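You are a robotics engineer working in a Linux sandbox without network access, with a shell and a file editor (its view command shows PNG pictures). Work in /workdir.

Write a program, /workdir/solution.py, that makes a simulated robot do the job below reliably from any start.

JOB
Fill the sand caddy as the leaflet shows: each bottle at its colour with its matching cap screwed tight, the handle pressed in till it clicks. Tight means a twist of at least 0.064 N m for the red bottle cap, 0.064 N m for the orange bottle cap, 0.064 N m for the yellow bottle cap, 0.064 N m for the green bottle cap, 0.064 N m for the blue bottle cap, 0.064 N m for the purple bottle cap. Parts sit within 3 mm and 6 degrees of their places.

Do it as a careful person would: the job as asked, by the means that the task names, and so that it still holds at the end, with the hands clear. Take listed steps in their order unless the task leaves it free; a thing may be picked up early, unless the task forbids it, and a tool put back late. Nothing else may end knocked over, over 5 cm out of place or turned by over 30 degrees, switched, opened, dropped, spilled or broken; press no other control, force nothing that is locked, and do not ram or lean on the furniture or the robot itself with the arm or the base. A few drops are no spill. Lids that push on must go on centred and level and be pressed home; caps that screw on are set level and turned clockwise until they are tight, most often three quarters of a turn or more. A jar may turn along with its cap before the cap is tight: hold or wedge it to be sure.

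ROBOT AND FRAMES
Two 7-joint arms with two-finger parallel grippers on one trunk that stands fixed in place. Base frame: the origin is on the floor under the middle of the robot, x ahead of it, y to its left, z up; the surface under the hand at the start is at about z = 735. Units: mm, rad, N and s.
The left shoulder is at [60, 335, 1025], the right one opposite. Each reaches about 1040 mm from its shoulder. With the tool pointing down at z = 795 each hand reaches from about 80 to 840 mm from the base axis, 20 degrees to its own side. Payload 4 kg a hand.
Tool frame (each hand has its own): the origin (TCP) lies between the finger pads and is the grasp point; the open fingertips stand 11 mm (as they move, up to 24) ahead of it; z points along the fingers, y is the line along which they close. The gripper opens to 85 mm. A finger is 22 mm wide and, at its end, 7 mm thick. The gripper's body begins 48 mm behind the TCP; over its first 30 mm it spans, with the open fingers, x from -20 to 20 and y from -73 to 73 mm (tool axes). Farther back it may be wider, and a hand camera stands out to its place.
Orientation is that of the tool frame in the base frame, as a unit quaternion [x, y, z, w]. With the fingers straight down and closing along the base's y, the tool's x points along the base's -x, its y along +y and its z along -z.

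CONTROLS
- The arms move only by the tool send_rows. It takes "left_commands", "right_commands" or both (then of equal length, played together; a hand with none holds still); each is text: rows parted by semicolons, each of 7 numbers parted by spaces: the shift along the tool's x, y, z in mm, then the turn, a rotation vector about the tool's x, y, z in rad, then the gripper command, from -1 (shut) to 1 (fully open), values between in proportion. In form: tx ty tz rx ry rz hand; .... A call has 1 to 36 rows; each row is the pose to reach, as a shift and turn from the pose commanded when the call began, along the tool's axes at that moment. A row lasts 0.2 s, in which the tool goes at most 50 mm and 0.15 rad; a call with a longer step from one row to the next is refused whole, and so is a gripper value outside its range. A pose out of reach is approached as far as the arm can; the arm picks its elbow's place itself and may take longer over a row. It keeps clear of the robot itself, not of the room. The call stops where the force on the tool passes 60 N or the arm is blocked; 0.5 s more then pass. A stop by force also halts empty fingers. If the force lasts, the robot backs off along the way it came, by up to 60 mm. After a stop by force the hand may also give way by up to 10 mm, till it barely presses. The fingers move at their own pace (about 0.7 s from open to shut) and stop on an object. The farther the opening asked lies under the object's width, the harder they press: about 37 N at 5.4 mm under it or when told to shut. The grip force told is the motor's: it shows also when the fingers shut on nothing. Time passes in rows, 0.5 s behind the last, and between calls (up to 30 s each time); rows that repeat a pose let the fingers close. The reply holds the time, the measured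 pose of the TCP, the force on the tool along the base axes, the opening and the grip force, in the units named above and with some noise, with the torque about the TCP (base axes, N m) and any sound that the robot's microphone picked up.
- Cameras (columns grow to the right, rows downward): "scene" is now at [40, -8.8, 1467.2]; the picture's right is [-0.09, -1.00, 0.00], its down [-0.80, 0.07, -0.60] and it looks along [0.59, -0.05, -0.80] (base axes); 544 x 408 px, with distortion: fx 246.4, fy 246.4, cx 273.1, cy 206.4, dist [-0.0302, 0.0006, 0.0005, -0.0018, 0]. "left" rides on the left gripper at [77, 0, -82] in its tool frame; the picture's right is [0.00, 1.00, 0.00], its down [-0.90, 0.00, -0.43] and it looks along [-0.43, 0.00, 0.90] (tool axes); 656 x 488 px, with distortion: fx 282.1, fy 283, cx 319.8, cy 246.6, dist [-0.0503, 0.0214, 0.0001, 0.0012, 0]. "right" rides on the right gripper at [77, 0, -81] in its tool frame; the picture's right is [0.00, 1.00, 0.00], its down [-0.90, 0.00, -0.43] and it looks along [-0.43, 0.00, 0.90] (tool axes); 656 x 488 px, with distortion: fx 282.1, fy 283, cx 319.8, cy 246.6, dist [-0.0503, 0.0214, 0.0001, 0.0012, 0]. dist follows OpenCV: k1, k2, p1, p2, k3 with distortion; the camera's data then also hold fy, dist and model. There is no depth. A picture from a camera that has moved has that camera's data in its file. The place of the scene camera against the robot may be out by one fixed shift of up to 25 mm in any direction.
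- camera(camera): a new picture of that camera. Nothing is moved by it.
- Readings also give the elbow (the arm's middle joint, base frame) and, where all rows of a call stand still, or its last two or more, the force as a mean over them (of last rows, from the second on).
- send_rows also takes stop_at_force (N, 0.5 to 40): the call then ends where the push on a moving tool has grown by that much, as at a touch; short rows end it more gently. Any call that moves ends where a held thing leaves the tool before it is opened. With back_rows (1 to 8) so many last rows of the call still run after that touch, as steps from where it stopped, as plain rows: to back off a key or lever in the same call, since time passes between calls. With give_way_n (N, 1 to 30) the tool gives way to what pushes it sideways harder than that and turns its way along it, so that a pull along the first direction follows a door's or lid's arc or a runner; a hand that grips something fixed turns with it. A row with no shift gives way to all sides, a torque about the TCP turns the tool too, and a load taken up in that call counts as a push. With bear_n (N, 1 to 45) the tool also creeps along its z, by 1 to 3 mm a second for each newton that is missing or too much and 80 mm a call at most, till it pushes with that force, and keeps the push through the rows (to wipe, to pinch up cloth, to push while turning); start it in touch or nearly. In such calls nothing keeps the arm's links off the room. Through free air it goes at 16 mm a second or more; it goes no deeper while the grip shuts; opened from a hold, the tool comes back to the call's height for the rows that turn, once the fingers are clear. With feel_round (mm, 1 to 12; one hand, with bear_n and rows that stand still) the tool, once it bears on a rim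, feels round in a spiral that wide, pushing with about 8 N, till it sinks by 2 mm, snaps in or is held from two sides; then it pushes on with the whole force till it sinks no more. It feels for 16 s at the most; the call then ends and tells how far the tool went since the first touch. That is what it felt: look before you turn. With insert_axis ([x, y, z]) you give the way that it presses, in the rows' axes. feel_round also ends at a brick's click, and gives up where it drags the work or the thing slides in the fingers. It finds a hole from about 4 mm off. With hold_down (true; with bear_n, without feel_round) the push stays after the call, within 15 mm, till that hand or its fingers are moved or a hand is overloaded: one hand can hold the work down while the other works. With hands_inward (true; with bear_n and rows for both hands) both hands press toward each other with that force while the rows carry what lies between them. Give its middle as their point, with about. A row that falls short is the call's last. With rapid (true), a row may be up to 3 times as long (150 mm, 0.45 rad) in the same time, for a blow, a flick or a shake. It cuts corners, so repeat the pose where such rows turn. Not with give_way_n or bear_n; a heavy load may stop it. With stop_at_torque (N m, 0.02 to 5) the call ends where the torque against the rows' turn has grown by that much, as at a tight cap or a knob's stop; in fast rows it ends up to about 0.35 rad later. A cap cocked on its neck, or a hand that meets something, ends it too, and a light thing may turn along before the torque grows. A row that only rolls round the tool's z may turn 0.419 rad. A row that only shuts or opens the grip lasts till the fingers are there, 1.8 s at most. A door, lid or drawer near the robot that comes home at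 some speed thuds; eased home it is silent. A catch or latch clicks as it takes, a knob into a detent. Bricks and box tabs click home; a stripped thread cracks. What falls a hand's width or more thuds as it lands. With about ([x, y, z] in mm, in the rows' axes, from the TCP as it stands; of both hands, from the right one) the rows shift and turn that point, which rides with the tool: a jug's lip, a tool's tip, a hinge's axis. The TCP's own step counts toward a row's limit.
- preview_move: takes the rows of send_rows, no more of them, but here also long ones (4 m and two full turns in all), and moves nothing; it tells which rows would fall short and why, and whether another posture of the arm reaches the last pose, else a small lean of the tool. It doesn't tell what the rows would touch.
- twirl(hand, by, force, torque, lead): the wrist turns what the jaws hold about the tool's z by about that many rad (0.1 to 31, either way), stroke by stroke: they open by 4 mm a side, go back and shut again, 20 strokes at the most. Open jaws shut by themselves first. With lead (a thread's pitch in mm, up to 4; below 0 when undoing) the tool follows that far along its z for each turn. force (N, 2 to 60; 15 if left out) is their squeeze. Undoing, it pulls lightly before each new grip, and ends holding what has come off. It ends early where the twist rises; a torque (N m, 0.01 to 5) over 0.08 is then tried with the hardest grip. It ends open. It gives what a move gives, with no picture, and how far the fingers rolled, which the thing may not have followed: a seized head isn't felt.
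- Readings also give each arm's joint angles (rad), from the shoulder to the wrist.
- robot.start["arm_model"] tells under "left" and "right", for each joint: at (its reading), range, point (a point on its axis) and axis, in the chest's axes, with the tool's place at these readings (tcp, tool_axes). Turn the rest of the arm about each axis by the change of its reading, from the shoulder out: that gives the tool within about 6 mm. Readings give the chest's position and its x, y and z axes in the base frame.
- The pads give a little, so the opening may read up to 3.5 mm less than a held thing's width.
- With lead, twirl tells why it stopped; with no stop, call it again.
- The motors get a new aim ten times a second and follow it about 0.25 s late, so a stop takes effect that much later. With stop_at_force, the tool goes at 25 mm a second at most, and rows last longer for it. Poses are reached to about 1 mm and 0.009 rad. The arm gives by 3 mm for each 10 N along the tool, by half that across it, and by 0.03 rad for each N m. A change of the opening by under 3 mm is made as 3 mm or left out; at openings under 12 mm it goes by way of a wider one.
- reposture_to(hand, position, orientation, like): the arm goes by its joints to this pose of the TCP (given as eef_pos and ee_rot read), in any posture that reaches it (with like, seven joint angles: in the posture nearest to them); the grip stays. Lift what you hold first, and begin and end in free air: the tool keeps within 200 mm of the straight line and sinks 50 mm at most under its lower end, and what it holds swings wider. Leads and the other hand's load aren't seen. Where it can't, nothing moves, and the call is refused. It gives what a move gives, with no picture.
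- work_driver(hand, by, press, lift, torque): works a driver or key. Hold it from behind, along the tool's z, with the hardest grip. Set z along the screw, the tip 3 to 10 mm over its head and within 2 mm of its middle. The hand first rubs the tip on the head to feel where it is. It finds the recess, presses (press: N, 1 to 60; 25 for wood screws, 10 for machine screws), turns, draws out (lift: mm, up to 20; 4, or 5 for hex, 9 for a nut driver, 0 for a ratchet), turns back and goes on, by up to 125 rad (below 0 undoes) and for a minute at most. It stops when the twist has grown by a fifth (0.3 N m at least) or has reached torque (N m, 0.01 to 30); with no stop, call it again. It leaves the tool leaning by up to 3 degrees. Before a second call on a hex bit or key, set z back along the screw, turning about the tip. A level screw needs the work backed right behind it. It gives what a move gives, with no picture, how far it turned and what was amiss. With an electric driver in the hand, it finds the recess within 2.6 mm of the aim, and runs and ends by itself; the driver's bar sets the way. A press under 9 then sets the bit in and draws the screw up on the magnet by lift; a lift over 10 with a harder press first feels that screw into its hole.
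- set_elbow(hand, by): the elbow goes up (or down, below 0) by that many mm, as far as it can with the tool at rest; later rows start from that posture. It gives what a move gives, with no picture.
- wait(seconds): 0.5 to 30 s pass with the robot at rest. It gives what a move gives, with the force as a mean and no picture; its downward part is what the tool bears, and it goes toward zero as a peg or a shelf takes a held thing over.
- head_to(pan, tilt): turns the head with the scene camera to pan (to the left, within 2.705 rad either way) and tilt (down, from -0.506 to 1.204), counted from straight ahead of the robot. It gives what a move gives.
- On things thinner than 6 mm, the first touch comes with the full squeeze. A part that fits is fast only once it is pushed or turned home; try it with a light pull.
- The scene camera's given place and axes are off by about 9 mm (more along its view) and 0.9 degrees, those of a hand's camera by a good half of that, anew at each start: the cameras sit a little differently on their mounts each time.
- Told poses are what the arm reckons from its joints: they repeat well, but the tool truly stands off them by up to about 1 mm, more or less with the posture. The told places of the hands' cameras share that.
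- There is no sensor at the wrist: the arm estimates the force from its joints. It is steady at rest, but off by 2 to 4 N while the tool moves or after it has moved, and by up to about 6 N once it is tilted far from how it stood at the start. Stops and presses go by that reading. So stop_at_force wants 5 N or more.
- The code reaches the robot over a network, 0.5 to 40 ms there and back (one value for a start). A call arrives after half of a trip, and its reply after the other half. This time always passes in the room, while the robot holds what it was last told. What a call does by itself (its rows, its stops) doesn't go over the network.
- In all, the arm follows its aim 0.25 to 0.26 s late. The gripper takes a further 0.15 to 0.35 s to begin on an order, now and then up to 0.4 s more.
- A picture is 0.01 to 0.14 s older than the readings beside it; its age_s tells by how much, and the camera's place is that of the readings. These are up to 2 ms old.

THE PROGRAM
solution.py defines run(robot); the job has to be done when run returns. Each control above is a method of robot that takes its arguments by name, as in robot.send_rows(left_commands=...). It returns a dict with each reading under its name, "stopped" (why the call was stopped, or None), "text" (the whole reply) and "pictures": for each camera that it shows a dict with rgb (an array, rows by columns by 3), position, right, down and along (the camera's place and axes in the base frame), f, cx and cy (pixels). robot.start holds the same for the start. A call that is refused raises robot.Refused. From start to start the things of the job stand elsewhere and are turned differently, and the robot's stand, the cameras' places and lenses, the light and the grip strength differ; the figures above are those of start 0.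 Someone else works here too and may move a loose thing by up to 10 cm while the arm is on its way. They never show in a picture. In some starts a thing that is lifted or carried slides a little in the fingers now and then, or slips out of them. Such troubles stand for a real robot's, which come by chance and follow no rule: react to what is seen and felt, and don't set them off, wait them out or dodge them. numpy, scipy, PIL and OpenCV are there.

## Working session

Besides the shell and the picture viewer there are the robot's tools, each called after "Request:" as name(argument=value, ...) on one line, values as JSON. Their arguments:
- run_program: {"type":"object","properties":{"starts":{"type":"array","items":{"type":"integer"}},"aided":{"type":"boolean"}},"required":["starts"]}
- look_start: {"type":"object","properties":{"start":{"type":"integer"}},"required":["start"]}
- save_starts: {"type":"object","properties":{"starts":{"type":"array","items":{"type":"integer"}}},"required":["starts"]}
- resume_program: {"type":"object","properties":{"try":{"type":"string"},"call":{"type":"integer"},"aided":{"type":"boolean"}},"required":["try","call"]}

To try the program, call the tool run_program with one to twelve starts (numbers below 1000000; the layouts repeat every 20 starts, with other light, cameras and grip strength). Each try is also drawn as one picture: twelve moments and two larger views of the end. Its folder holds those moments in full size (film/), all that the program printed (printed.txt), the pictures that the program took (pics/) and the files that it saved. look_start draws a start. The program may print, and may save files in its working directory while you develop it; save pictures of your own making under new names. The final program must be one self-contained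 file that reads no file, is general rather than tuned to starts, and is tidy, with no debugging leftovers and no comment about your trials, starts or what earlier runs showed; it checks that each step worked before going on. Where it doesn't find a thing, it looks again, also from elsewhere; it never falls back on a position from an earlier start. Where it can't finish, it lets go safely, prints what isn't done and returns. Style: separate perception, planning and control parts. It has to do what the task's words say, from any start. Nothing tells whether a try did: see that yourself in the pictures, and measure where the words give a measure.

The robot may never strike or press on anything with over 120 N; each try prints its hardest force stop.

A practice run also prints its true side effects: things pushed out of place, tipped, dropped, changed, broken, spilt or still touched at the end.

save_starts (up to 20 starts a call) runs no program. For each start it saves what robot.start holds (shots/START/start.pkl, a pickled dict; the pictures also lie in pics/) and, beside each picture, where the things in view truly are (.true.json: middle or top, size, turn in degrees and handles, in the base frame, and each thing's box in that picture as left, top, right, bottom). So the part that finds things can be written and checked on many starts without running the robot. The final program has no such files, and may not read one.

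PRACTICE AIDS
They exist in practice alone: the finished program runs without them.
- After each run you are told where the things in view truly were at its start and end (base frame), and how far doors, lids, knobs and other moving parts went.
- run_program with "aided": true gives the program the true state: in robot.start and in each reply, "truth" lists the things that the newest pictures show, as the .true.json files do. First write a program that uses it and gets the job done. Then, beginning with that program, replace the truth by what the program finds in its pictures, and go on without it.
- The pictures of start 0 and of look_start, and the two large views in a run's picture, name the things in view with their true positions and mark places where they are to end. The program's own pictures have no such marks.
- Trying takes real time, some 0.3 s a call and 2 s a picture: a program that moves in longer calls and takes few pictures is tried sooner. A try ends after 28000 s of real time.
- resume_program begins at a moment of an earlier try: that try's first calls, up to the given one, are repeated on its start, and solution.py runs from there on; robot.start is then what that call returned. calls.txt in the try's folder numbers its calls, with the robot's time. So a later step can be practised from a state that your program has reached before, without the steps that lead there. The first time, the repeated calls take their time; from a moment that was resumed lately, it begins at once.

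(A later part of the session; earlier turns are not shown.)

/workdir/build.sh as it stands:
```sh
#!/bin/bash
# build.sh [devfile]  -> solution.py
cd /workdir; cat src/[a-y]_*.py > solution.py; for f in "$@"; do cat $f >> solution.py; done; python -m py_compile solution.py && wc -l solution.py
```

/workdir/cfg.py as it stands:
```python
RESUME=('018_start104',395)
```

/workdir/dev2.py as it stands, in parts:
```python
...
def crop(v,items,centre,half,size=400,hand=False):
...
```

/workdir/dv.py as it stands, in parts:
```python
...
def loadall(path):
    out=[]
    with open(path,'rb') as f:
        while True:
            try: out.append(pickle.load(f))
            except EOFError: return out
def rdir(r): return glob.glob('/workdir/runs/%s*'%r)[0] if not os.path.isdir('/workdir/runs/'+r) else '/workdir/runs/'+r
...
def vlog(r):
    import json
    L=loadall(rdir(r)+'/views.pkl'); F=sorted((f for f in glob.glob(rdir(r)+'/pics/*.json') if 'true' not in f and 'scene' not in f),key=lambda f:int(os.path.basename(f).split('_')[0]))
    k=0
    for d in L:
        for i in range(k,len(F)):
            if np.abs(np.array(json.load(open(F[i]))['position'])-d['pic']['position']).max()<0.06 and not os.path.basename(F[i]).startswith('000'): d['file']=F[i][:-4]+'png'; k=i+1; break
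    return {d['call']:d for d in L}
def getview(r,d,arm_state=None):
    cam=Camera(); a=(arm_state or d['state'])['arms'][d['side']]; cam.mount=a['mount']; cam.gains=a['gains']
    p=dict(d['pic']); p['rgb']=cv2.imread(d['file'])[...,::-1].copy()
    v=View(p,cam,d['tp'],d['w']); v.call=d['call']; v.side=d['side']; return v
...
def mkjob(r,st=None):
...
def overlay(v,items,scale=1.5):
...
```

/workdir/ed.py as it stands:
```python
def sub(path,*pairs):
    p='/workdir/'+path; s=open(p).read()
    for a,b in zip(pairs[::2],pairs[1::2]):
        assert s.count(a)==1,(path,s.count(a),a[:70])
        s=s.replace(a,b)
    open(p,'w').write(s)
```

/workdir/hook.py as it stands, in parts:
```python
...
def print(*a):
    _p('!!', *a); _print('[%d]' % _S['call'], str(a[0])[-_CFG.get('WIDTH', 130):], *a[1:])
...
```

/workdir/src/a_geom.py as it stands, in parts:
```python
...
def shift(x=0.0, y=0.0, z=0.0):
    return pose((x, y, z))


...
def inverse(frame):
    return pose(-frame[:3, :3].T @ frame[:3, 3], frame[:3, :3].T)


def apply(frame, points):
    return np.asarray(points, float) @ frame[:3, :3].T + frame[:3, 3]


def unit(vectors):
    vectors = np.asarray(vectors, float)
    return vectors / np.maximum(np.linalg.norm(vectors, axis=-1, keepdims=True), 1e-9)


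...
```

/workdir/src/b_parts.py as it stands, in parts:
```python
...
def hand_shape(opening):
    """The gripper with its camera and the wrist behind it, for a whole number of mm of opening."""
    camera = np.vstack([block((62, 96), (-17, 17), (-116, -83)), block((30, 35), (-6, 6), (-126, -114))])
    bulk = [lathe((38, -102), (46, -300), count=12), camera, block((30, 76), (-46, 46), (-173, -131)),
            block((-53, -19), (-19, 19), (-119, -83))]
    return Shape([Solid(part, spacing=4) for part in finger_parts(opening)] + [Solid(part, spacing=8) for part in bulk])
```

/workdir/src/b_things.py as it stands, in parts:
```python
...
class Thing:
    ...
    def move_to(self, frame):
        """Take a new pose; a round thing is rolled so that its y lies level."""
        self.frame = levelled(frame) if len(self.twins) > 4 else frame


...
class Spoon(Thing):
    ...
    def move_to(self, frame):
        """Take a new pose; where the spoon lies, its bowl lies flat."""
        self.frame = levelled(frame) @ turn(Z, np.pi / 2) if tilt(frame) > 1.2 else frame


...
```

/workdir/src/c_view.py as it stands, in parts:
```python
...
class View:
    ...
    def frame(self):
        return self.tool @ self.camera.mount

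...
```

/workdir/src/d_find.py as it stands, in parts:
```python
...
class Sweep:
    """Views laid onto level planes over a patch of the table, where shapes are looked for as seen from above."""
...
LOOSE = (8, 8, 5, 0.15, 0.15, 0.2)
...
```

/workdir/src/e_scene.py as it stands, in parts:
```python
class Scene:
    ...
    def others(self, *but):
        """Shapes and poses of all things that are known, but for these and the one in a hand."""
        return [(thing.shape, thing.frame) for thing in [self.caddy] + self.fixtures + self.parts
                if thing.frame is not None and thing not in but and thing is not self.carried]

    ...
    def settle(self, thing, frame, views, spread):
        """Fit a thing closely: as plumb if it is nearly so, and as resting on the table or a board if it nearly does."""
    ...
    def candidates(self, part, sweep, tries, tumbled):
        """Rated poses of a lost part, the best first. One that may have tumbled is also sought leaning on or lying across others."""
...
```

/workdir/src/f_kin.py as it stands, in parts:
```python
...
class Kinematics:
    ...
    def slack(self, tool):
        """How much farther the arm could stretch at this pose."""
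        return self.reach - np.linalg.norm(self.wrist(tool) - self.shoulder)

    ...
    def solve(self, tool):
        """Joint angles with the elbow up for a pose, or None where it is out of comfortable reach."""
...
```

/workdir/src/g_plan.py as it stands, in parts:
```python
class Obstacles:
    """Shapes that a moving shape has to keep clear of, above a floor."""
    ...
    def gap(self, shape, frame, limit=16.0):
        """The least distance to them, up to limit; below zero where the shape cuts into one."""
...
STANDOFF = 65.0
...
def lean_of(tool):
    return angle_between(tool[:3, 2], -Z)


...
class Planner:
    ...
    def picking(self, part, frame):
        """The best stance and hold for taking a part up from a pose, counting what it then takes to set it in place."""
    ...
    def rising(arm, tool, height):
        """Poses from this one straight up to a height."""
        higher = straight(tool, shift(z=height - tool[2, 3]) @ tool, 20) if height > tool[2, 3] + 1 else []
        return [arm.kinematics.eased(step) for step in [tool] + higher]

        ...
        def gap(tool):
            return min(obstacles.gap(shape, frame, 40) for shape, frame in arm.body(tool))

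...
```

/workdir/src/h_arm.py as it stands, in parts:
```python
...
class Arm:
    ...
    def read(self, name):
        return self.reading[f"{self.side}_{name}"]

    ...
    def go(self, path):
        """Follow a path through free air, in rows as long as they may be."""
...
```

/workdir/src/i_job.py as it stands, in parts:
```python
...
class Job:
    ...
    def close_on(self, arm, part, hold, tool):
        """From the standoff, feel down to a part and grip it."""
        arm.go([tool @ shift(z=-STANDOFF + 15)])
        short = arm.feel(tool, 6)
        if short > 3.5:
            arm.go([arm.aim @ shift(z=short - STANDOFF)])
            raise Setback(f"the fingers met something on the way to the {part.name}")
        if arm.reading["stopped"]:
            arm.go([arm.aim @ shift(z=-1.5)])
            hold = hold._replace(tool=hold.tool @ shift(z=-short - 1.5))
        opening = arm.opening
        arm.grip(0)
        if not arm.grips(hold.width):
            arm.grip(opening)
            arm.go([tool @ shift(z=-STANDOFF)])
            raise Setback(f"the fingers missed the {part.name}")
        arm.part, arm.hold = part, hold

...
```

Request:
resume_program(try="018_start104", call=395, aided=true)

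```text
start 104: the program ran to its end; ended at 1312 s after 163 calls; force stops 0; side effects: none; picture: runs/019_start104/film.png
truly, at the start (base frame, mm): sand caddy middle [552.0, -18.0, 749.0], turned -116.0 degrees; red sand bottle middle [687.0, 243.0, 782.0], turned -42.0 degrees; orange sand bottle middle [486.0, 198.0, 782.0], turned 127.0 degrees; yellow sand bottle middle [609.0, 261.0, 782.0], turned -108.0 degrees; green sand bottle middle [657.0, 176.0, 782.0], turned -90.0 degrees; blue sand bottle middle [491.0, 295.0, 782.0], turned 88.0 degrees; purple sand bottle middle [583.0, 151.0, 782.0], turned -14.0 degrees; white sand funnel middle [670.0, -196.0, 779.0], turned -90.0 degrees; pink sand spoon middle [670.0, -251.0, 797.0], turned -90.0 degrees; teal sand brush middle [670.0, -291.0, 799.0], turned -90.0 degrees; red bottle cap middle [515.0, -271.0, 753.0], turned -90.0 degrees; orange bottle cap middle [599.0, -369.0, 753.0], turned 160.0 degrees; yellow bottle cap middle [581.0, -205.0, 753.0], turned -90.0 degrees; green bottle cap middle [485.0, -220.0, 753.0], turned -89.0 degrees; blue bottle cap middle [515.0, -337.0, 753.0], turned -90.0 degrees; purple bottle cap middle [569.0, -298.0, 753.0], turned 79.0 degrees
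truly, at the end (base frame, mm): sand caddy middle [552.0, -18.0, 749.0], turned -116.0 degrees; red sand bottle middle [627.0, 18.0, 780.0], turned 156.0 degrees; orange sand bottle middle [598.0, -42.0, 780.0], turned 154.0 degrees; yellow sand bottle middle [569.0, -101.0, 780.0], turned -115.0 degrees; green sand bottle middle [534.0, 63.0, 780.0], turned -116.0 degrees; blue sand bottle middle [505.0, 4.0, 780.0], turned 66.0 degrees; purple sand bottle middle [476.0, -55.0, 780.0], turned -25.0 degrees; white sand funnel middle [582.0, 41.0, 773.0], turned -101.0 degrees; pink sand spoon middle [529.0, -66.0, 791.0], turned -117.0 degrees; teal sand brush middle [514.0, -95.0, 793.0], turned -146.0 degrees; red bottle cap middle [627.0, 18.0, 812.0], turned -54.0 degrees; orange bottle cap middle [598.0, -42.0, 812.0], turned 167.0 degrees; yellow bottle cap middle [569.0, -101.0, 812.0], turned -85.0 degrees; green bottle cap middle [534.0, 63.0, 812.0], turned -70.0 degrees; blue bottle cap middle [505.0, 4.0, 812.0], turned -54.0 degrees; purple bottle cap middle [476.0, -55.0, 812.0], turned 100.0 degrees
[406] Trying to put in the spoon: the spoon was hemmed in.
[423] Trying to put in the spoon: the spoon was hemmed in.
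[558] The caddy is filled.
```

```bash
cd /workdir; sed -n 1,32p runs/019_start104/log.txt | cut -c1-170
```

```text
[ 395    0.0] install spoon
[ 395    0.0]  pick spoon
[ 406 1016.9]   survey -> [ 634.7 -182.   938.8] hints () cpu4.5
[ 406 1016.9]   picking -> None
[ 406 1016.9]   picking -> None
[ 406 1016.9] !! Trying to put in the spoon: the spoon was hemmed in.
[ 406 1016.9] install spoon
[ 406 1016.9]  pick spoon
[ 417 1048.0]   survey -> [ 653.  -187.6  750. ] hints () cpu4.5
[ 417 1048.0]   picking -> None
[ 417 1048.0]   picking -> None
[ 417 1048.0]   picking -> (<right [ 650.1 -149.6  770.5] lean13 o24 c0.6> <hold [ 0.  21.7 22.2] lean105 w6>)
[ 420 1061.2]   feel -> short 0.3 f [ 1.9 -0.5 -0.9]
[ 421 1064.5]   feel -> short 2.3 f [ 1.6 -2.1  5.1]
[ 423 1066.2] !! Trying to put in the spoon: the spoon was hemmed in.
[ 423 1066.2] install spoon
[ 423 1066.2]  pick spoon
[ 436 1090.5]   survey -> [ 652.5 -186.9  749.4] hints () cpu4.5
[ 436 1090.5]   picking -> (<right [ 645.7 -146.5  770.3] lean0 o24 c1.3> <hold [ 0.  22.5  2. ] lean90 w6>)
[ 439 1101.4]   track -> spoon True [ 644.3 -194.6  747.3] t90.4 h-2 err[0.3 0.4 0.3] t90 h-2
[ 439 1101.4]   close_on right spoon <hold [ 0.  22.5  2. ] lean90 w6> [ 645.7 -146.3  770.1]
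[ 441 1104.8]    feel -> short 1.2 f [2.6 0.2 0. ]
[ 442 1106.1]    grip -> width 6.5 force 34.4
[ 443 1107.5]  hand_over right <relay [360.  -35.7 774.3] <left [360.   23.7 833.7] lean45 o22 c0.0>>
[ 444 1111.8]   feel -> short 0.5 f [ 2.3 -1.4 -1.2]
[ 448 1120.2]   in_hand -> spoon rating 0.62 moved [-1.   0.3 -0.1] turned [-0.   0.  -0.1]
[ 451 1127.8]   close_on left spoon <hold [ 0.  0. 84.] lean0 w6> [359.5  25.  835.8]
[ 453 1131.3]    feel -> short 0.6 f [1.3 2.4 2.7]
[ 454 1132.4]    grip -> width 6.5 force 34.9
[ 456 1137.3]   feel -> short 0.5 f [1.7 0.3 0.7]
[ 458 1142.0]  set_in left <left [529.2 -65.4 825. ] lean0 o24 c0.1>
[ 462 1153.3]    in_hand -> spoon rating 0.71 moved [-0.9  0.2  3.6] turned [ 0.1 -0.4 -0. ]
```

```bash
cd /workdir; cat > e1.py <<'E'
from ed import sub
sub('src/i_job.py',
'''        """From the standoff, feel down to a part and grip it."""
''','''        """From the standoff, feel down to a part and grip it. If it lies flat, the fingertips graze what it lies on."""
        if np.ptp(apply(tool @ inverse(hold.tool), part.shape.corners)[:, 2]) < 14:
            tool, hold = tool @ shift(z=2), hold._replace(tool=hold.tool @ shift(z=2))
''',
'''            arm.go([arm.aim @ shift(z=-1.5)])
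            hold = hold._replace(tool=hold.tool @ shift(z=-short - 1.5))
''','''            arm.go([arm.aim @ shift(z=-1)])
            hold = hold._replace(tool=hold.tool @ shift(z=-short - 1))
''')
E
python e1.py; echo "DROPS=(1,3)" > cfg.py; ./build.sh hook.py
```

```text
2291 solution.py
```

Request:
run_program(starts=[120,123,125,126,128,131,134,137], aided=true)

```text
start 120: the program ran to its end; ended at 1453 s after 588 calls; force stops 0; side effects: none; picture: runs/020_start120/film.png
truly, at the start (base frame, mm): sand caddy middle [532.0, -5.0, 749.0], turned -3.0 degrees; red sand bottle middle [650.0, 264.0, 782.0], turned 33.0 degrees; orange sand bottle middle [517.0, 173.0, 782.0], turned -90.0 degrees; yellow sand bottle middle [572.0, 273.0, 782.0], turned -27.0 degrees; green sand bottle middle [696.0, 188.0, 782.0], turned -5.0 degrees; blue sand bottle middle [504.0, 284.0, 782.0], turned 14.0 degrees; purple sand bottle middle [595.0, 173.0, 782.0], turned -90.0 degrees; white sand funnel middle [641.0, -202.0, 776.0], turned 167.0 degrees; pink sand spoon middle [670.0, -250.0, 797.0], turned -90.0 degrees; teal sand brush middle [670.0, -290.0, 799.0], turned -90.0 degrees; red bottle cap middle [516.0, -247.0, 753.0], turned -86.0 degrees; orange bottle cap middle [581.0, -336.0, 753.0], turned -90.0 degrees; yellow bottle cap middle [536.0, -183.0, 753.0], turned -48.0 degrees; green bottle cap middle [483.0, -192.0, 753.0], turned 83.0 degrees; blue bottle cap middle [515.0, -336.0, 753.0], turned -90.0 degrees; purple bottle cap middle [581.0, -289.0, 753.0], turned 119.0 degrees
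truly, at the end (base frame, mm): sand caddy middle [491.0, -1.0, 749.0], turned 0.0 degrees; red sand bottle middle [425.0, 51.0, 780.0], turned 0.0 degrees; orange sand bottle middle [491.0, 51.0, 780.0], turned -90.0 degrees; yellow sand bottle middle [557.0, 51.0, 780.0], turned 0.0 degrees; green sand bottle middle [425.0, -53.0, 780.0], turned 0.0 degrees; blue sand bottle middle [491.0, -53.0, 780.0], turned 0.0 degrees; purple sand bottle middle [557.0, -53.0, 780.0], turned -90.0 degrees; white sand funnel middle [426.0, 0.0, 773.0], turned -151.0 degrees; teal sand brush middle [578.0, -4.0, 793.0], turned 113.0 degrees; red bottle cap middle [425.0, 51.0, 812.0], turned -55.0 degrees; orange bottle cap middle [491.0, 51.0, 812.0], turned 0.0 degrees; yellow bottle cap middle [557.0, 51.0, 812.0], turned -18.0 degrees; green bottle cap middle [425.0, -53.0, 812.0], turned 99.0 degrees; blue bottle cap middle [491.0, -53.0, 812.0], turned -45.0 degrees; purple bottle cap middle [557.0, -53.0, 812.0], turned 149.0 degrees; carrying handle middle [491.0, -1.0, 807.0], turned 0.0 degrees
[210] Trying to put in the blue bottle: the blue bottle left the left hand.
[335] Trying to put in the brush: the brush left the right hand.
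[356] Trying to put in the brush: the fingers missed the brush.
[412] Trying to put in the spoon: the spoon left the right hand.
[485] Trying to put in the handle: the handle left the left hand.
[575] Trying to put in the spoon: the caddy was not where it had been.
[588] The caddy is filled.

start 123: the program ran to its end; ended at 1806 s after 657 calls; force stops 0; side effects: none; picture: runs/020_start123/film.png
truly, at the start (base frame, mm): sand caddy middle [645.0, -118.0, 749.0], turned 89.0 degrees; red sand bottle middle [791.0, 181.0, 782.0], turned 121.0 degrees; orange sand bottle middle [646.0, 82.0, 782.0], turned -83.0 degrees; yellow sand bottle middle [694.0, 177.0, 782.0], turned -87.0 degrees; green sand bottle middle [784.0, 101.0, 782.0], turned -31.0 degrees; blue sand bottle middle [586.0, 157.0, 782.0], turned -60.0 degrees; purple sand bottle middle [694.0, 72.0, 782.0], turned -84.0 degrees; white sand funnel middle [738.0, -300.0, 776.0], turned 72.0 degrees; pink sand spoon middle [770.0, -350.0, 797.0], turned -90.0 degrees; teal sand brush middle [770.0, -390.0, 799.0], turned -90.0 degrees; red bottle cap middle [615.0, -370.0, 753.0], turned -90.0 degrees; orange bottle cap middle [682.0, -419.0, 753.0], turned -93.0 degrees; yellow bottle cap middle [678.0, -282.0, 753.0], turned 89.0 degrees; green bottle cap middle [587.0, -313.0, 753.0], turned -67.0 degrees; blue bottle cap middle [617.0, -424.0, 753.0], turned 138.0 degrees; purple bottle cap middle [681.0, -370.0, 753.0], turned -90.0 degrees
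truly, at the end (base frame, mm): sand caddy middle [464.0, -77.0, 749.0], turned 89.0 degrees; red sand bottle middle [410.0, -141.0, 780.0], turned -1.0 degrees; orange sand bottle middle [412.0, -75.0, 780.0], turned 179.0 degrees; yellow sand bottle middle [413.0, -10.0, 780.0], turned -92.0 degrees; green sand bottle middle [514.0, -144.0, 780.0], turned -1.0 degrees; blue sand bottle middle [516.0, -78.0, 780.0], turned -1.0 degrees; purple sand bottle middle [518.0, -12.0, 780.0], turned -91.0 degrees; white sand funnel middle [463.0, -143.0, 773.0], turned -11.0 degrees; pink sand spoon middle [466.0, -25.0, 791.0], turned 89.0 degrees; teal sand brush middle [467.0, 9.0, 793.0], turned 133.0 degrees; red bottle cap middle [410.0, -141.0, 812.0], turned -61.0 degrees; orange bottle cap middle [412.0, -75.0, 812.0], turned -4.0 degrees; yellow bottle cap middle [413.0, -10.0, 812.0], turned 132.0 degrees; green bottle cap middle [514.0, -144.0, 812.0], turned -38.0 degrees; blue bottle cap middle [516.0, -78.0, 812.0], turned -177.0 degrees; purple bottle cap middle [518.0, -12.0, 812.0], turned -60.0 degrees
[99] Trying to put in the red bottle: the red bottle left the left hand.
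[365] Trying to put in the brush: the brush left the right hand.
[379] Trying to put in the brush: the brush was hemmed in.
[434] Trying to put in the spoon: the spoon left the right hand.
[448] Trying to put in the spoon: the spoon was hemmed in.
[461] Trying to put in the spoon: the spoon was hemmed in.
[481] Trying to put in the spoon: the spoon left the right hand.
[497] Trying to put in the spoon: the spoon was hemmed in.
[510] Trying to put in the spoon: the spoon was hemmed in.
[590] Trying to put in the funnel: the funnel left the left hand.
[657] The caddy is filled.

start 125: the program ran to its end; ended at 1612 s after 640 calls; force stops 0; side effects: none; picture: runs/020_start125/film.png
truly, at the start (base frame, mm): sand caddy middle [600.0, 31.0, 749.0], turned -99.0 degrees; red sand bottle middle [712.0, 330.0, 782.0], turned -156.0 degrees; orange sand bottle middle [551.0, 243.0, 782.0], turned -18.0 degrees; yellow sand bottle middle [652.0, 346.0, 782.0], turned 92.0 degrees; green sand bottle middle [755.0, 248.0, 782.0], turned -171.0 degrees; blue sand bottle middle [576.0, 401.0, 752.0], turned -9.0 degrees; purple sand bottle middle [665.0, 194.0, 782.0], turned 45.0 degrees; white sand funnel middle [720.0, -145.0, 779.0], turned -90.0 degrees; pink sand spoon middle [720.0, -200.0, 797.0], turned -90.0 degrees; teal sand brush middle [720.0, -240.0, 799.0], turned -90.0 degrees; red bottle cap middle [565.0, -220.0, 753.0], turned -90.0 degrees; orange bottle cap middle [631.0, -286.0, 753.0], turned -90.0 degrees; yellow bottle cap middle [637.0, -136.0, 753.0], turned 13.0 degrees; green bottle cap middle [551.0, -150.0, 753.0], turned 147.0 degrees; blue bottle cap middle [565.0, -286.0, 753.0], turned -90.0 degrees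; purple bottle cap middle [667.0, -203.0, 753.0], turned 23.0 degrees
truly, at the end (base frame, mm): sand caddy middle [517.0, 33.0, 749.0], turned -100.0 degrees; red sand bottle middle [580.0, 89.0, 780.0], turned 169.0 degrees; orange sand bottle middle [569.0, 24.0, 780.0], turned -10.0 degrees; yellow sand bottle middle [557.0, -42.0, 780.0], turned 81.0 degrees; green sand bottle middle [478.0, 106.0, 780.0], turned 170.0 degrees; blue sand bottle middle [466.0, 41.0, 780.0], turned -10.0 degrees; purple sand bottle middle [455.0, -24.0, 780.0], turned 80.0 degrees; white sand funnel middle [529.0, 98.0, 773.0], turned -97.0 degrees; pink sand spoon middle [508.0, -18.0, 791.0], turned -100.0 degrees; teal sand brush middle [503.0, -52.0, 793.0], turned -145.0 degrees; red bottle cap middle [580.0, 89.0, 812.0], turned -71.0 degrees; orange bottle cap middle [569.0, 24.0, 812.0], turned -148.0 degrees; yellow bottle cap middle [557.0, -42.0, 812.0], turned 33.0 degrees; green bottle cap middle [478.0, 106.0, 812.0], turned -177.0 degrees; blue bottle cap middle [466.0, 41.0, 812.0], turned -55.0 degrees; purple bottle cap middle [455.0, -24.0, 812.0], turned 43.0 degrees
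[176] Trying to put in the orange cap: the orange cap left the right hand.
[258] Trying to put in the blue bottle: the blue bottle left the left hand.
[416] Trying to put in the spoon: the spoon left the right hand.
[435] Trying to put in the spoon: the spoon was hemmed in.
[454] Trying to put in the spoon: the spoon was hemmed in.
[490] Trying to put in the spoon: the spoon left the left hand.
[559] Trying to put in the funnel: the funnel left the right hand.
[597] Trying to put in the handle: the handle left the right hand.
[640] The caddy is filled.

start 126: the program ran to its end; ended at 1733 s after 578 calls; force stops 0; side effects: none; picture: runs/020_start126/film.png
truly, at the start (base frame, mm): sand caddy middle [648.0, 36.0, 749.0], turned -161.0 degrees; red sand bottle middle [716.0, 327.0, 782.0], turned -171.0 degrees; orange sand bottle middle [595.0, 244.0, 782.0], turned 94.0 degrees; yellow sand bottle middle [649.0, 281.0, 782.0], turned 127.0 degrees; green sand bottle middle [751.0, 190.0, 782.0], turned 6.0 degrees; blue sand bottle middle [545.0, 346.0, 782.0], turned -1.0 degrees; purple sand bottle middle [645.0, 223.0, 782.0], turned -90.0 degrees; white sand funnel middle [740.0, -151.0, 776.0], turned 86.0 degrees; pink sand spoon middle [720.0, -200.0, 797.0], turned -90.0 degrees; teal sand brush middle [720.0, -240.0, 799.0], turned -90.0 degrees; red bottle cap middle [549.0, -198.0, 753.0], turned -6.0 degrees; orange bottle cap middle [631.0, -286.0, 753.0], turned -90.0 degrees; yellow bottle cap middle [631.0, -154.0, 753.0], turned -90.0 degrees; green bottle cap middle [565.0, -154.0, 753.0], turned -90.0 degrees; blue bottle cap middle [565.0, -286.0, 753.0], turned -90.0 degrees; purple bottle cap middle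 [612.0, -196.0, 753.0], turned -179.0 degrees
truly, at the end (base frame, mm): sand caddy middle [528.0, 16.0, 749.0], turned -160.0 degrees; red sand bottle middle [608.0, -11.0, 780.0], turned 109.0 degrees; orange sand bottle middle [546.0, -32.0, 780.0], turned 20.0 degrees; yellow sand bottle middle [484.0, -55.0, 780.0], turned 110.0 degrees; green sand bottle middle [573.0, 87.0, 780.0], turned -71.0 degrees; blue sand bottle middle [511.0, 65.0, 780.0], turned -70.0 degrees; purple sand bottle middle [449.0, 43.0, 780.0], turned -160.0 degrees; white sand funnel middle [740.0, -151.0, 776.0], turned 86.0 degrees; pink sand spoon middle [720.0, -200.0, 797.0], turned -90.0 degrees; teal sand brush middle [565.0, -108.0, 739.0], turned -99.0 degrees; red bottle cap middle [608.0, -11.0, 812.0], turned -2.0 degrees; orange bottle cap middle [546.0, -32.0, 812.0], turned -115.0 degrees; yellow bottle cap middle [484.0, -55.0, 812.0], turned -84.0 degrees; green bottle cap middle [573.0, 87.0, 812.0], turned -56.0 degrees; blue bottle cap middle [511.0, 65.0, 812.0], turned -53.0 degrees; purple bottle cap middle [449.0, 43.0, 812.0], turned -143.0 degrees
[178] Trying to put in the orange cap: the fingers met something on the way to the orange cap.
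[321] Trying to put in the blue cap: the blue cap left the right hand.
[389] Trying to put in the brush: the brush left the right hand.
[409] Trying to put in the brush: the brush was hemmed in.
[428] Trying to put in the brush: the brush was hemmed in.
[452] Trying to put in the brush: the fingers missed the brush.
[466] Trying to put in the brush: the brush was hemmed in.
[479] Trying to put in the brush: the brush was hemmed in.
[492] Trying to put in the brush: the brush was hemmed in.
[505] Trying to put in the brush: the brush was hemmed in.
[518] Trying to put in the brush: the brush was hemmed in.
[544] Trying to put in the brush: the brush was hemmed in.
[557] Trying to put in the brush: the brush was hemmed in.
[576] Trying to put in the brush: the brush was hemmed in.
[578] Gave up: could not put in the brush.
[578] Not done: brush, spoon, funnel, handle.

start 128: the program ran to its end; ended at 1686 s after 698 calls; force stops 0; side effects: none; picture: runs/020_start128/film.png
truly, at the start (base frame, mm): sand caddy middle [605.0, -33.0, 749.0], turned -4.0 degrees; red sand bottle middle [695.0, 245.0, 782.0], turned 51.0 degrees; orange sand bottle middle [541.0, 183.0, 782.0], turned -118.0 degrees; yellow sand bottle middle [621.0, 260.0, 782.0], turned -176.0 degrees; green sand bottle middle [690.0, 157.0, 782.0], turned 5.0 degrees; blue sand bottle middle [543.0, 259.0, 782.0], turned 73.0 degrees; purple sand bottle middle [621.0, 189.0, 782.0], turned 8.0 degrees; white sand funnel middle [670.0, -195.0, 779.0], turned -90.0 degrees; pink sand spoon middle [670.0, -250.0, 797.0], turned -90.0 degrees; teal sand brush middle [670.0, -290.0, 799.0], turned -90.0 degrees; red bottle cap middle [533.0, -273.0, 753.0], turned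 -148.0 degrees; orange bottle cap middle [581.0, -336.0, 753.0], turned -90.0 degrees; yellow bottle cap middle [607.0, -207.0, 753.0], turned -23.0 degrees; green bottle cap middle [508.0, -211.0, 753.0], turned 1.0 degrees; blue bottle cap middle [529.0, -360.0, 753.0], turned -66.0 degrees; purple bottle cap middle [581.0, -270.0, 753.0], turned -90.0 degrees
truly, at the end (base frame, mm): sand caddy middle [525.0, -14.0, 749.0], turned -5.0 degrees; red sand bottle middle [463.0, 43.0, 780.0], turned 87.0 degrees; orange sand bottle middle [529.0, 38.0, 780.0], turned -95.0 degrees; yellow sand bottle middle [595.0, 33.0, 780.0], turned 175.0 degrees; green sand bottle middle [454.0, -60.0, 780.0], turned -5.0 degrees; blue sand bottle middle [520.0, -65.0, 780.0], turned 85.0 degrees; purple sand bottle middle [586.0, -71.0, 780.0], turned -4.0 degrees; white sand funnel middle [460.0, -8.0, 773.0], turned -40.0 degrees; pink sand spoon middle [577.0, -17.0, 791.0], turned -6.0 degrees; teal sand brush middle [610.0, -20.0, 793.0], turned -139.0 degrees; red bottle cap middle [463.0, 43.0, 812.0], turned -106.0 degrees; orange bottle cap middle [529.0, 38.0, 812.0], turned 69.0 degrees; yellow bottle cap middle [595.0, 33.0, 812.0], turned 3.0 degrees; green bottle cap middle [454.0, -60.0, 812.0], turned 26.0 degrees; blue bottle cap middle [520.0, -65.0, 812.0], turned -42.0 degrees; purple bottle cap middle [586.0, -71.0, 812.0], turned -70.0 degrees
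[177] Trying to put in the orange cap: the orange cap left the right hand.
[196] Trying to put in the orange cap: the orange cap was hemmed in.
[214] Trying to put in the orange cap: the orange cap was hemmed in.
[232] Trying to put in the orange cap: the orange cap was hemmed in.
[250] Trying to put in the orange cap: the orange cap was hemmed in.
[477] Trying to put in the spoon: the spoon left the right hand.
[498] Trying to put in the spoon: the fingers missed the spoon.
[517] Trying to put in the spoon: the spoon was hemmed in.
[585] Trying to put in the funnel: the funnel left the right hand.
[639] Trying to put in the handle: the handle left the left hand.
[698] The caddy is filled.

start 131: the program ran to its end; ended at 552 s after 210 calls; force stops 0; side effects: none; picture: runs/020_start131/film.png
truly, at the start (base frame, mm): sand caddy middle [715.0, -133.0, 749.0], turned -102.0 degrees; red sand bottle middle [782.0, 189.0, 782.0], turned 139.0 degrees; orange sand bottle middle [583.0, 101.0, 782.0], turned -105.0 degrees; yellow sand bottle middle [724.0, 164.0, 782.0], turned 176.0 degrees; green sand bottle middle [755.0, 105.0, 782.0], turned -153.0 degrees; blue sand bottle middle [634.0, 144.0, 782.0], turned 99.0 degrees; purple sand bottle middle [678.0, 71.0, 782.0], turned -96.0 degrees; white sand funnel middle [747.0, -297.0, 776.0], turned -117.0 degrees; pink sand spoon middle [770.0, -350.0, 797.0], turned -90.0 degrees; teal sand brush middle [770.0, -390.0, 799.0], turned -90.0 degrees; red bottle cap middle [615.0, -370.0, 753.0], turned -90.0 degrees; orange bottle cap middle [681.0, -436.0, 753.0], turned -90.0 degrees; yellow bottle cap middle [681.0, -304.0, 753.0], turned -90.0 degrees; green bottle cap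 middle [595.0, -285.0, 753.0], turned -138.0 degrees; blue bottle cap middle [634.0, -435.0, 753.0], turned -159.0 degrees; purple bottle cap middle [681.0, -370.0, 753.0], turned -90.0 degrees
truly, at the end (base frame, mm): sand caddy middle [496.0, -73.0, 749.0], turned -118.0 degrees; red sand bottle middle [572.0, -40.0, 780.0], turned 152.0 degrees; orange sand bottle middle [541.0, -98.0, 780.0], turned -118.0 degrees; yellow sand bottle middle [510.0, -156.0, 780.0], turned 151.0 degrees; green sand bottle middle [755.0, 105.0, 782.0], turned -153.0 degrees; blue sand bottle middle [634.0, 144.0, 782.0], turned 99.0 degrees; purple sand bottle middle [678.0, 71.0, 782.0], turned -96.0 degrees; white sand funnel middle [747.0, -297.0, 776.0], turned -117.0 degrees; pink sand spoon middle [770.0, -350.0, 797.0], turned -90.0 degrees; teal sand brush middle [770.0, -390.0, 799.0], turned -90.0 degrees; red bottle cap middle [572.0, -40.0, 812.0], turned -58.0 degrees; orange bottle cap middle [541.0, -98.0, 813.0], turned -11.0 degrees; yellow bottle cap middle [558.0, -181.0, 750.0], turned -124.0 degrees; green bottle cap middle [595.0, -285.0, 753.0], turned -138.0 degrees; blue bottle cap middle [634.0, -435.0, 753.0], turned -159.0 degrees; purple bottle cap middle [681.0, -370.0, 753.0], turned -90.0 degrees
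[196] Trying to put in the yellow cap: the yellow cap left the right hand.
[209] Trying to put in the yellow cap: no free way for the right arm.
[209] Trying to put in the yellow cap: no free way for the right arm.
[209] Trying to put in the yellow cap: no free way for the right arm.
[209] Trying to put in the yellow cap: no free way for the right arm.
[209] Trying to put in the yellow cap: no free way for the right arm.
[209] Trying to put in the yellow cap: no free way for the right arm.
[209] Trying to put in the yellow cap: no free way for the right arm.
[209] Trying to put in the yellow cap: no free way for the right arm.
[209] Trying to put in the yellow cap: no free way for the right arm.
[209] Trying to put in the yellow cap: no free way for the right arm.
[209] Trying to put in the yellow cap: no free way for the right arm.
[210] Gave up: could not put in the yellow cap.
[210] Not done: yellow cap, green bottle, blue bottle, purple bottle, green cap, blue cap, purple cap, brush, spoon, funnel, handle.

start 134: the program ran to its end; ended at 1450 s after 581 calls; force stops 0; side effects: none; picture: runs/020_start134/film.png
truly, at the start (base frame, mm): sand caddy middle [576.0, -138.0, 749.0], turned -94.0 degrees; red sand bottle middle [650.0, 165.0, 782.0], turned 87.0 degrees; orange sand bottle middle [515.0, 55.0, 782.0], turned -123.0 degrees; yellow sand bottle middle [595.0, 157.0, 782.0], turned -90.0 degrees; green sand bottle middle [636.0, -5.0, 762.0], turned 175.0 degrees; blue sand bottle middle [491.0, 175.0, 782.0], turned 17.0 degrees; purple sand bottle middle [595.0, 73.0, 782.0], turned -90.0 degrees; white sand funnel middle [670.0, -295.0, 779.0], turned -90.0 degrees; pink sand spoon middle [670.0, -350.0, 797.0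], turned -90.0 degrees; teal sand brush middle [670.0, -390.0, 799.0], turned -90.0 degrees; red bottle cap middle [515.0, -370.0, 753.0], turned -90.0 degrees; orange bottle cap middle [613.0, -453.0, 753.0], turned -70.0 degrees; yellow bottle cap middle [581.0, -304.0, 753.0], turned -90.0 degrees; green bottle cap middle [506.0, -276.0, 753.0], turned -99.0 degrees; blue bottle cap middle [537.0, -469.0, 753.0], turned -103.0 degrees; purple bottle cap middle [564.0, -384.0, 753.0], turned -35.0 degrees
truly, at the end (base frame, mm): sand caddy middle [436.0, -119.0, 749.0], turned -94.0 degrees; red sand bottle middle [493.0, -56.0, 780.0], turned 87.0 degrees; orange sand bottle middle [488.0, -123.0, 780.0], turned 176.0 degrees; yellow sand bottle middle [484.0, -188.0, 780.0], turned 176.0 degrees; green sand bottle middle [389.0, -49.0, 780.0], turned -2.0 degrees; blue sand bottle middle [384.0, -115.0, 780.0], turned -93.0 degrees; purple sand bottle middle [379.0, -181.0, 780.0], turned 177.0 degrees; white sand funnel middle [441.0, -53.0, 773.0], turned -135.0 degrees; pink sand spoon middle [433.0, -171.0, 791.0], turned 84.0 degrees; teal sand brush middle [431.0, -205.0, 793.0], turned -25.0 degrees; red bottle cap middle [493.0, -56.0, 812.0], turned -62.0 degrees; orange bottle cap middle [488.0, -123.0, 812.0], turned 1.0 degrees; yellow bottle cap middle [484.0, -188.0, 812.0], turned -78.0 degrees; green bottle cap middle [389.0, -49.0, 812.0], turned 79.0 degrees; blue bottle cap middle [384.0, -115.0, 812.0], turned -46.0 degrees; purple bottle cap middle [379.0, -181.0, 812.0], turned -8.0 degrees
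[110] Trying to put in the orange bottle: something near the orange bottle has been moved.
[301] Trying to put in the green cap: the green cap left the right hand.
[411] Trying to put in the brush: the brush left the right hand.
[453] Trying to put in the spoon: the spoon left the right hand.
[522] Trying to put in the funnel: the funnel left the right hand.
[581] The caddy is filled.

start 137: the program ran to its end; ended at 1418 s after 575 calls; force stops 0; side effects: none; picture: runs/020_start137/film.png
truly, at the start (base frame, mm): sand caddy middle [640.0, 17.0, 749.0], turned -89.0 degrees; red sand bottle middle [692.0, 347.0, 782.0], turned 42.0 degrees; orange sand bottle middle [579.0, 200.0, 782.0], turned 132.0 degrees; yellow sand bottle middle [662.0, 288.0, 782.0], turned -1.0 degrees; green sand bottle middle [703.0, 204.0, 782.0], turned -111.0 degrees; blue sand bottle middle [607.0, 324.0, 782.0], turned 44.0 degrees; purple sand bottle middle [646.0, 196.0, 782.0], turned -88.0 degrees; white sand funnel middle [774.0, -151.0, 752.0], turned -80.0 degrees; pink sand spoon middle [720.0, -200.0, 797.0], turned -90.0 degrees; teal sand brush middle [720.0, -240.0, 799.0], turned -90.0 degrees; red bottle cap middle [537.0, -203.0, 753.0], turned -153.0 degrees; orange bottle cap middle [659.0, -301.0, 753.0], turned -89.0 degrees; yellow bottle cap middle [631.0, -154.0, 753.0], turned -90.0 degrees; green bottle cap middle [572.0, -123.0, 753.0], turned -18.0 degrees; blue bottle cap middle [565.0, -286.0, 753.0], turned -90.0 degrees; purple bottle cap middle [631.0, -220.0, 753.0], turned -90.0 degrees
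truly, at the end (base frame, mm): sand caddy middle [519.0, 19.0, 749.0], turned -90.0 degrees; red sand bottle middle [571.0, 85.0, 780.0], turned 0.0 degrees; orange sand bottle middle [572.0, 19.0, 780.0], turned 179.0 degrees; yellow sand bottle middle [571.0, -48.0, 780.0], turned 0.0 degrees; green sand bottle middle [468.0, 85.0, 780.0], turned -90.0 degrees; blue sand bottle middle [467.0, 19.0, 780.0], turned 1.0 degrees; purple sand bottle middle [467.0, -47.0, 780.0], turned -90.0 degrees; white sand funnel middle [520.0, 84.0, 773.0], turned 28.0 degrees; pink sand spoon middle [518.0, -33.0, 791.0], turned 88.0 degrees; teal sand brush middle [520.0, -66.0, 793.0], turned -151.0 degrees; red bottle cap middle [571.0, 85.0, 812.0], turned 177.0 degrees; orange bottle cap middle [572.0, 19.0, 812.0], turned -15.0 degrees; yellow bottle cap middle [571.0, -48.0, 812.0], turned -75.0 degrees; green bottle cap middle [468.0, 85.0, 812.0], turned -18.0 degrees; blue bottle cap middle [467.0, 19.0, 812.0], turned -44.0 degrees; purple bottle cap middle [467.0, -47.0, 813.0], turned -99.0 degrees
[158] Trying to put in the red cap: the red cap left the right hand.
[405] Trying to put in the spoon: the spoon left the right hand.
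[489] Trying to put in the funnel: the funnel left the left hand.
[528] Trying to put in the handle: the handle left the right hand.
[575] The caddy is filled.
```

```bash
cd /workdir; f(){ awk -v a=$2 -v b=$3 '{c=substr($0,2,4)+0} c>=a&&c<=b' runs/020_start$1/log.txt | sed -E 's/^\[ *([0-9]+) +[0-9.]+\] +/\1 /; s/ +/ /g' | grep -v "^[0-9]* install\|^[0-9]* pick [a-z]" | uniq | cut -c1-${4:-135}; echo; }; f 131 194 209 | head -9; f 126 172 178; f 126 389 466 | grep -v "None"; f 120 560 577
```

```text
194 FORCED DROP yellow cap [ 545.1 -173.2 866.4]
196 ~ send_rows {'heard': 'thud'}
196 !! Trying to put in the yellow cap: the yellow cap left the right hand.
209 survey -> [ 576.6 -193.9 866.1] hints () cpu2.7
209 picking -> (<right [ 570. -189.5 760.9] lean50 o46 c1.5> <hold [11.6 0. -4.8] lean140 w29>) cpu2.3
209 !! Trying to put in the yellow cap: no free way for the right arm.
209 picking -> (<right [ 570. -189.5 760.9] lean50 o46 c1.5> <hold [11.6 0. -4.8] lean140 w29>) cpu1.7
209 !! Trying to put in the yellow cap: no free way for the right arm.
209 picking -> (<right [ 570. -189.5 760.9] lean50 o46 c1.5> <hold [11.6 0. -4.8] lean140 w29>) cpu1.8
172 inspect -> red cap -6.26 [608.1 -12.1 812.1] t0.4 h0 err[ 0.1 -1.1 0.1] t0 h-1
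172 picking -> (<right [ 631.3 -286.4 771. ] lean0 o46 c0.1> <hold [ 0. 0. 27.] lean0 w29>)
175 track -> orange cap True [ 631.7 -285.9 753. ] t0.0 h0 err[ 0.7 0.1 -0. ] t0 h-90
175 close_on right orange cap <hold [ 0. 0. 27.] lean0 w29> [ 631.7 -285.9 771. ]
177 ~ send_rows stopped in row 4 (right hand): touch 
177 feel -> short 37.2 f [-0.9 3.2 -1.9]
178 !! Trying to put in the orange cap: the fingers met something on the way to the orange cap.

389 ~ send_rows {'heard': 'thud, thud'}
389 !! Trying to put in the brush: the brush left the right hand.
403 survey -> [ 656.6 -139.8 940.4] hints () cpu37.9
403 picking -> (<right [ 516.4 -115.5 763.1] lean0 o24 c0.8> <hold [-22.5 0. 60. ] lean90 w6>) cpu2.1
406 feel -> short 1.4 f [-1.1 1.3 0.6]
407 feel -> short 0.4 f [-0.3 -0.5 -0.6]
409 !! Trying to put in the brush: the brush was hemmed in.
422 survey -> [ 636.6 -116.4 740.9] hints () cpu38.5
422 picking -> (<right [578.6 -99.7 762.6] lean0 o18 c0.6> <hold [-22.5 0. 28. ] lean90 w6>) cpu7.9
425 feel -> short 0.2 f [-1.4 1.4 -2.2]
426 feel -> short 0.5 f [-0.7 -0.4 -1.6]
428 !! Trying to put in the brush: the brush was hemmed in.
442 survey -> [ 580.5 -114.7 739.9] hints () cpu36.1
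442 picking -> (<right [ 532.4 -102.3 763.1] lean1 o16 c1.3> <hold [22.5 0. 60. ] lean90 w6>) cpu2.3
446 track -> brush True [ 540.4 -103.6 741.2] t91.1 h-8 err[0.4 0.4 2.2] t89 h-91
446 close_on right brush <hold [22.5 0. 60. ] lean90 w6> [ 532.1 -102.3 763.6]
448 ~ send_rows stopped in row 10 (right hand): touch 
448 feel -> short 2.8 f [-0.4 -1.6 0.4]
450 grip -> width 0.0 force 22.1
452 !! Trying to put in the brush: the fingers missed the brush.
466 survey -> [ 591.8 -111.2 742.2] hints () cpu37.6
466 !! Trying to put in the brush: the brush was hemmed in.

560 feel -> short 0.9 f [-1.5 -0.5 -0.3]
561 grip -> width 6.5 force 27.9
563 feel -> short 3.0 f [-2.8 -1.3 4.5]
568 inspect -> spoon -0.01 [581.5 -8.1 791.4] t2.7 h-179 err[39.5 -7.1 -0.6] t2 h-179 cpu3.3
575 find_large -> caddy True [492.2 -1.5 749. ] t0.0 h0 err[ 1.2 -0.5 0. ] t0 h0 cpu1.2
575 !! Trying to put in the spoon: the caddy was not where it had been.
575 set_straight spoon
577 close_on right spoon <hold [ 0. 0. 84.] lean0 w6> [539.3 0.5 824.9]
```

```bash
cd /workdir; cat > q1.py <<'E'
exec(open('dv.py').read())
import re
def cells(r,name,a,b,n):
    log=open(rdir(r)+'/log.txt').read().split('\n'); L=vlog(r); out=[]
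    for l in log:
        if 'survey ->' in l and a<=int(l[1:5])<=b and len(out)<n:
            c=int(l[1:5]); ks=[k for k in L if k<=c][-5:]; T=L[ks[-1]]['truth'][name]
            v=max((getview(r,L[k]) for k in ks),key=lambda v:unit(v.eye-T['centre'])[2])
            im=crop(v,[],np.array(T['centre'],float),110,270); cv2.putText(im,str(c),(5,20),0,0.6,(0,0,255),2); out.append(im)
    return np.hstack(out+[out[0]*0]*(n-len(out)))
rows=[cells('020_start126','teal sand brush',389,600,5),cells('020_start128','orange bottle cap',177,300,5),cells('020_start123','pink sand spoon',434,530,5)]
r='020_start120'; L=vlog(r); ks=[k for k in L if 556<=k<=571][:5]; ims=[]
for k in ks:
    st=L[min(q for q in L if q>k)]['state']; j=mkjob(r,st); v=getview(r,L[k]); print(k,L[k]['stack'][-2:],j.scene.caddy.frame[:2,3],end='; ')
    ims.append(cv2.resize(overlay(v,[(j.scene.caddy.shape,j.scene.caddy.frame)],1),(270,201),interpolation=cv2.INTER_AREA))
cv2.imwrite('o.png',np.vstack(rows+[np.hstack(ims+[ims[0]*0]*(5-len(ims)))]))
E
OMP_NUM_THREADS=1 python q1.py; grep -E "^\[ 5[3-5][0-9].*(review ->|spoon|caddy)" runs/020_start120/log.txt | cut -c1-140 | tail -5; grep -E "^ +spoon" runs/020_start120/log.txt
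```

```text
558 ['install', 'set_straight'] [532.37  -6.56]; 566 ['set_straight', 'inspect'] [531.86  -6.41]; 568 ['set_straight', 'inspect'] [531.86  -6.41]; 570 ['install', 'set_straight'] [531.86  -6.41]; [ 542 1364.3] install spoon
[ 542 1364.3]  set_straight spoon
[ 545 1379.4]   close_on right spoon <hold [ 0.  0. 84.] lean0 w6> [580.7  -5.8 824.9]
[ 555 1390.8]   inspect -> spoon -0.03 [585.1  -8.3 791.4] t1.2 h-176 err[ 0.1  0.7 -0.6] t3 h-178 cpu3.7
[ 558 1398.0]   close_on right spoon <hold [ 0.  0. 84.] lean0 w6> [586.1  -8.1 825. ]
      spoon          [ 670.6 -249.2  795.5] t0.7 h88 err[ 0.6  0.8 -1.5] t0 h-90
      spoon          [582.6  -7.3 791.4] t2.9 h172 err[-0.4  1.7  0.4] t0 h178
```

View /workdir/o.png

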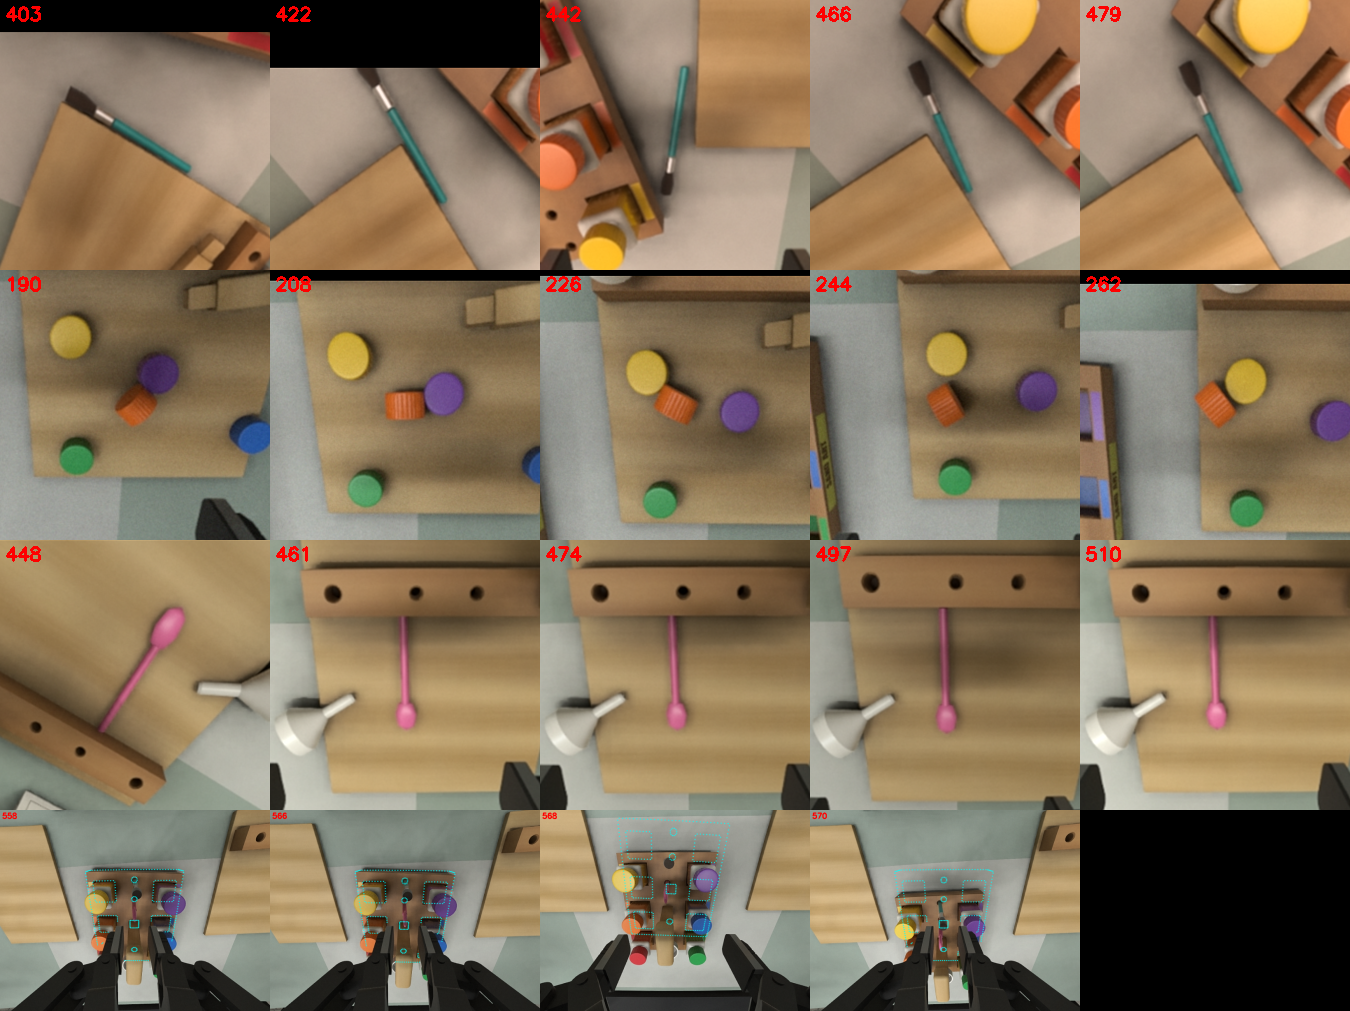

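```bash
cd /workdir; cat > q2.py <<'E'
exec(open('dv.py').read())
r='020_start123'; L=vlog(r); ks=[k for k in L if k<=461][-5:]
j=mkjob(r,L[ks[-1]]['state']); V=[getview(r,L[k]) for k in ks]; p=j.by['spoon']
R=j.scene.candidates(p,Sweep(V,(700,-350),(200,190)),8,False); p.move_to(j.scene.settle(p,R[0][1],V,LOOSE))
print(apply(p.frame,[(0,0,0),(0,0,100)]).ravel(), p.frame[2,:3])
ob=Obstacles(j.scene.others(p)); a=j.arms[1]
for h in p.holds:
    for tw in p.twins:
        t=p.frame@tw@h.tool
        if lean_of(t)<0.1: print(h.tool[:3,3],'slack%.0f'%a.kinematics.slack(t),a.kinematics.solve(t) is not None,'gap%.1f'%ob.gap(hand_shape(round(h.width)),t),end=' | ')
print()
r='020_start131'; st=loadall(rdir(r)+'/states.pkl')[-3]; j=mkjob(r,st); p=j.by['yellow cap']; s,h=j.planner.picking(p,p.frame); a=s.arm; a.reading=dict(a.reading); a.reading['right_width']=46; a.opening=s.opening
t=s.tool@shift(z=-STANDOFF); ob=Obstacles(j.scene.others())
print(t[:3].ravel(), [('%.0f'%ob.gap(hand_shape(46),q),a.kinematics.solve(q) is not None) for q in j.planner.rising(a,t,1000)])
E
OMP_NUM_THREADS=1 python q2.py
```

```text
[ 755.12 -339.52  751.47  655.3  -343.74  747.18] [-0.    1.   -0.04]
[  0.  -22.5  90. ] slack144 False gap1.2 | [ 0.  22.5 90. ] slack144 True gap1.2 | [ 0.  22.5 60. ] slack114 True gap2.5 | [  0.  -22.5  60. ] slack114 False gap2.5 | [ 0.  22.5 28. ] slack82 True gap3.9 | [  0.  -22.5  28. ] slack82 False gap3.9 | [  0.  -22.5  44. ] slack98 False gap3.2 | [ 0.  22.5 44. ] slack98 True gap3.2 | [  0.  -22.5  14. ] slack68 False gap2.5 | [ 0.  22.5 14. ] slack68 True gap2.5 | [  0.  -22.5   2. ] slack56 False gap-9.5 | [ 0.  22.5  2. ] slack56 True gap-9.5 | [  0.  -23.5  28. ] slack82 False gap4.9 | [ 0.  23.5 28. ] slack82 True gap4.9 | [  0.  -23.5   2. ] slack56 False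 gap-9.5 | [ 0.  23.5  2. ] slack56 True gap-9.4 | 
[  -0.53    0.55   -0.64  611.7     0.35    0.83    0.43 -217.29    0.77    0.     -0.64  802.28] [('16', False), ('16', False), ('16', False), ('16', False), ('16', False), ('16', False), ('16', False), ('16', False), ('16', False), ('16', False), ('16', False)]
```

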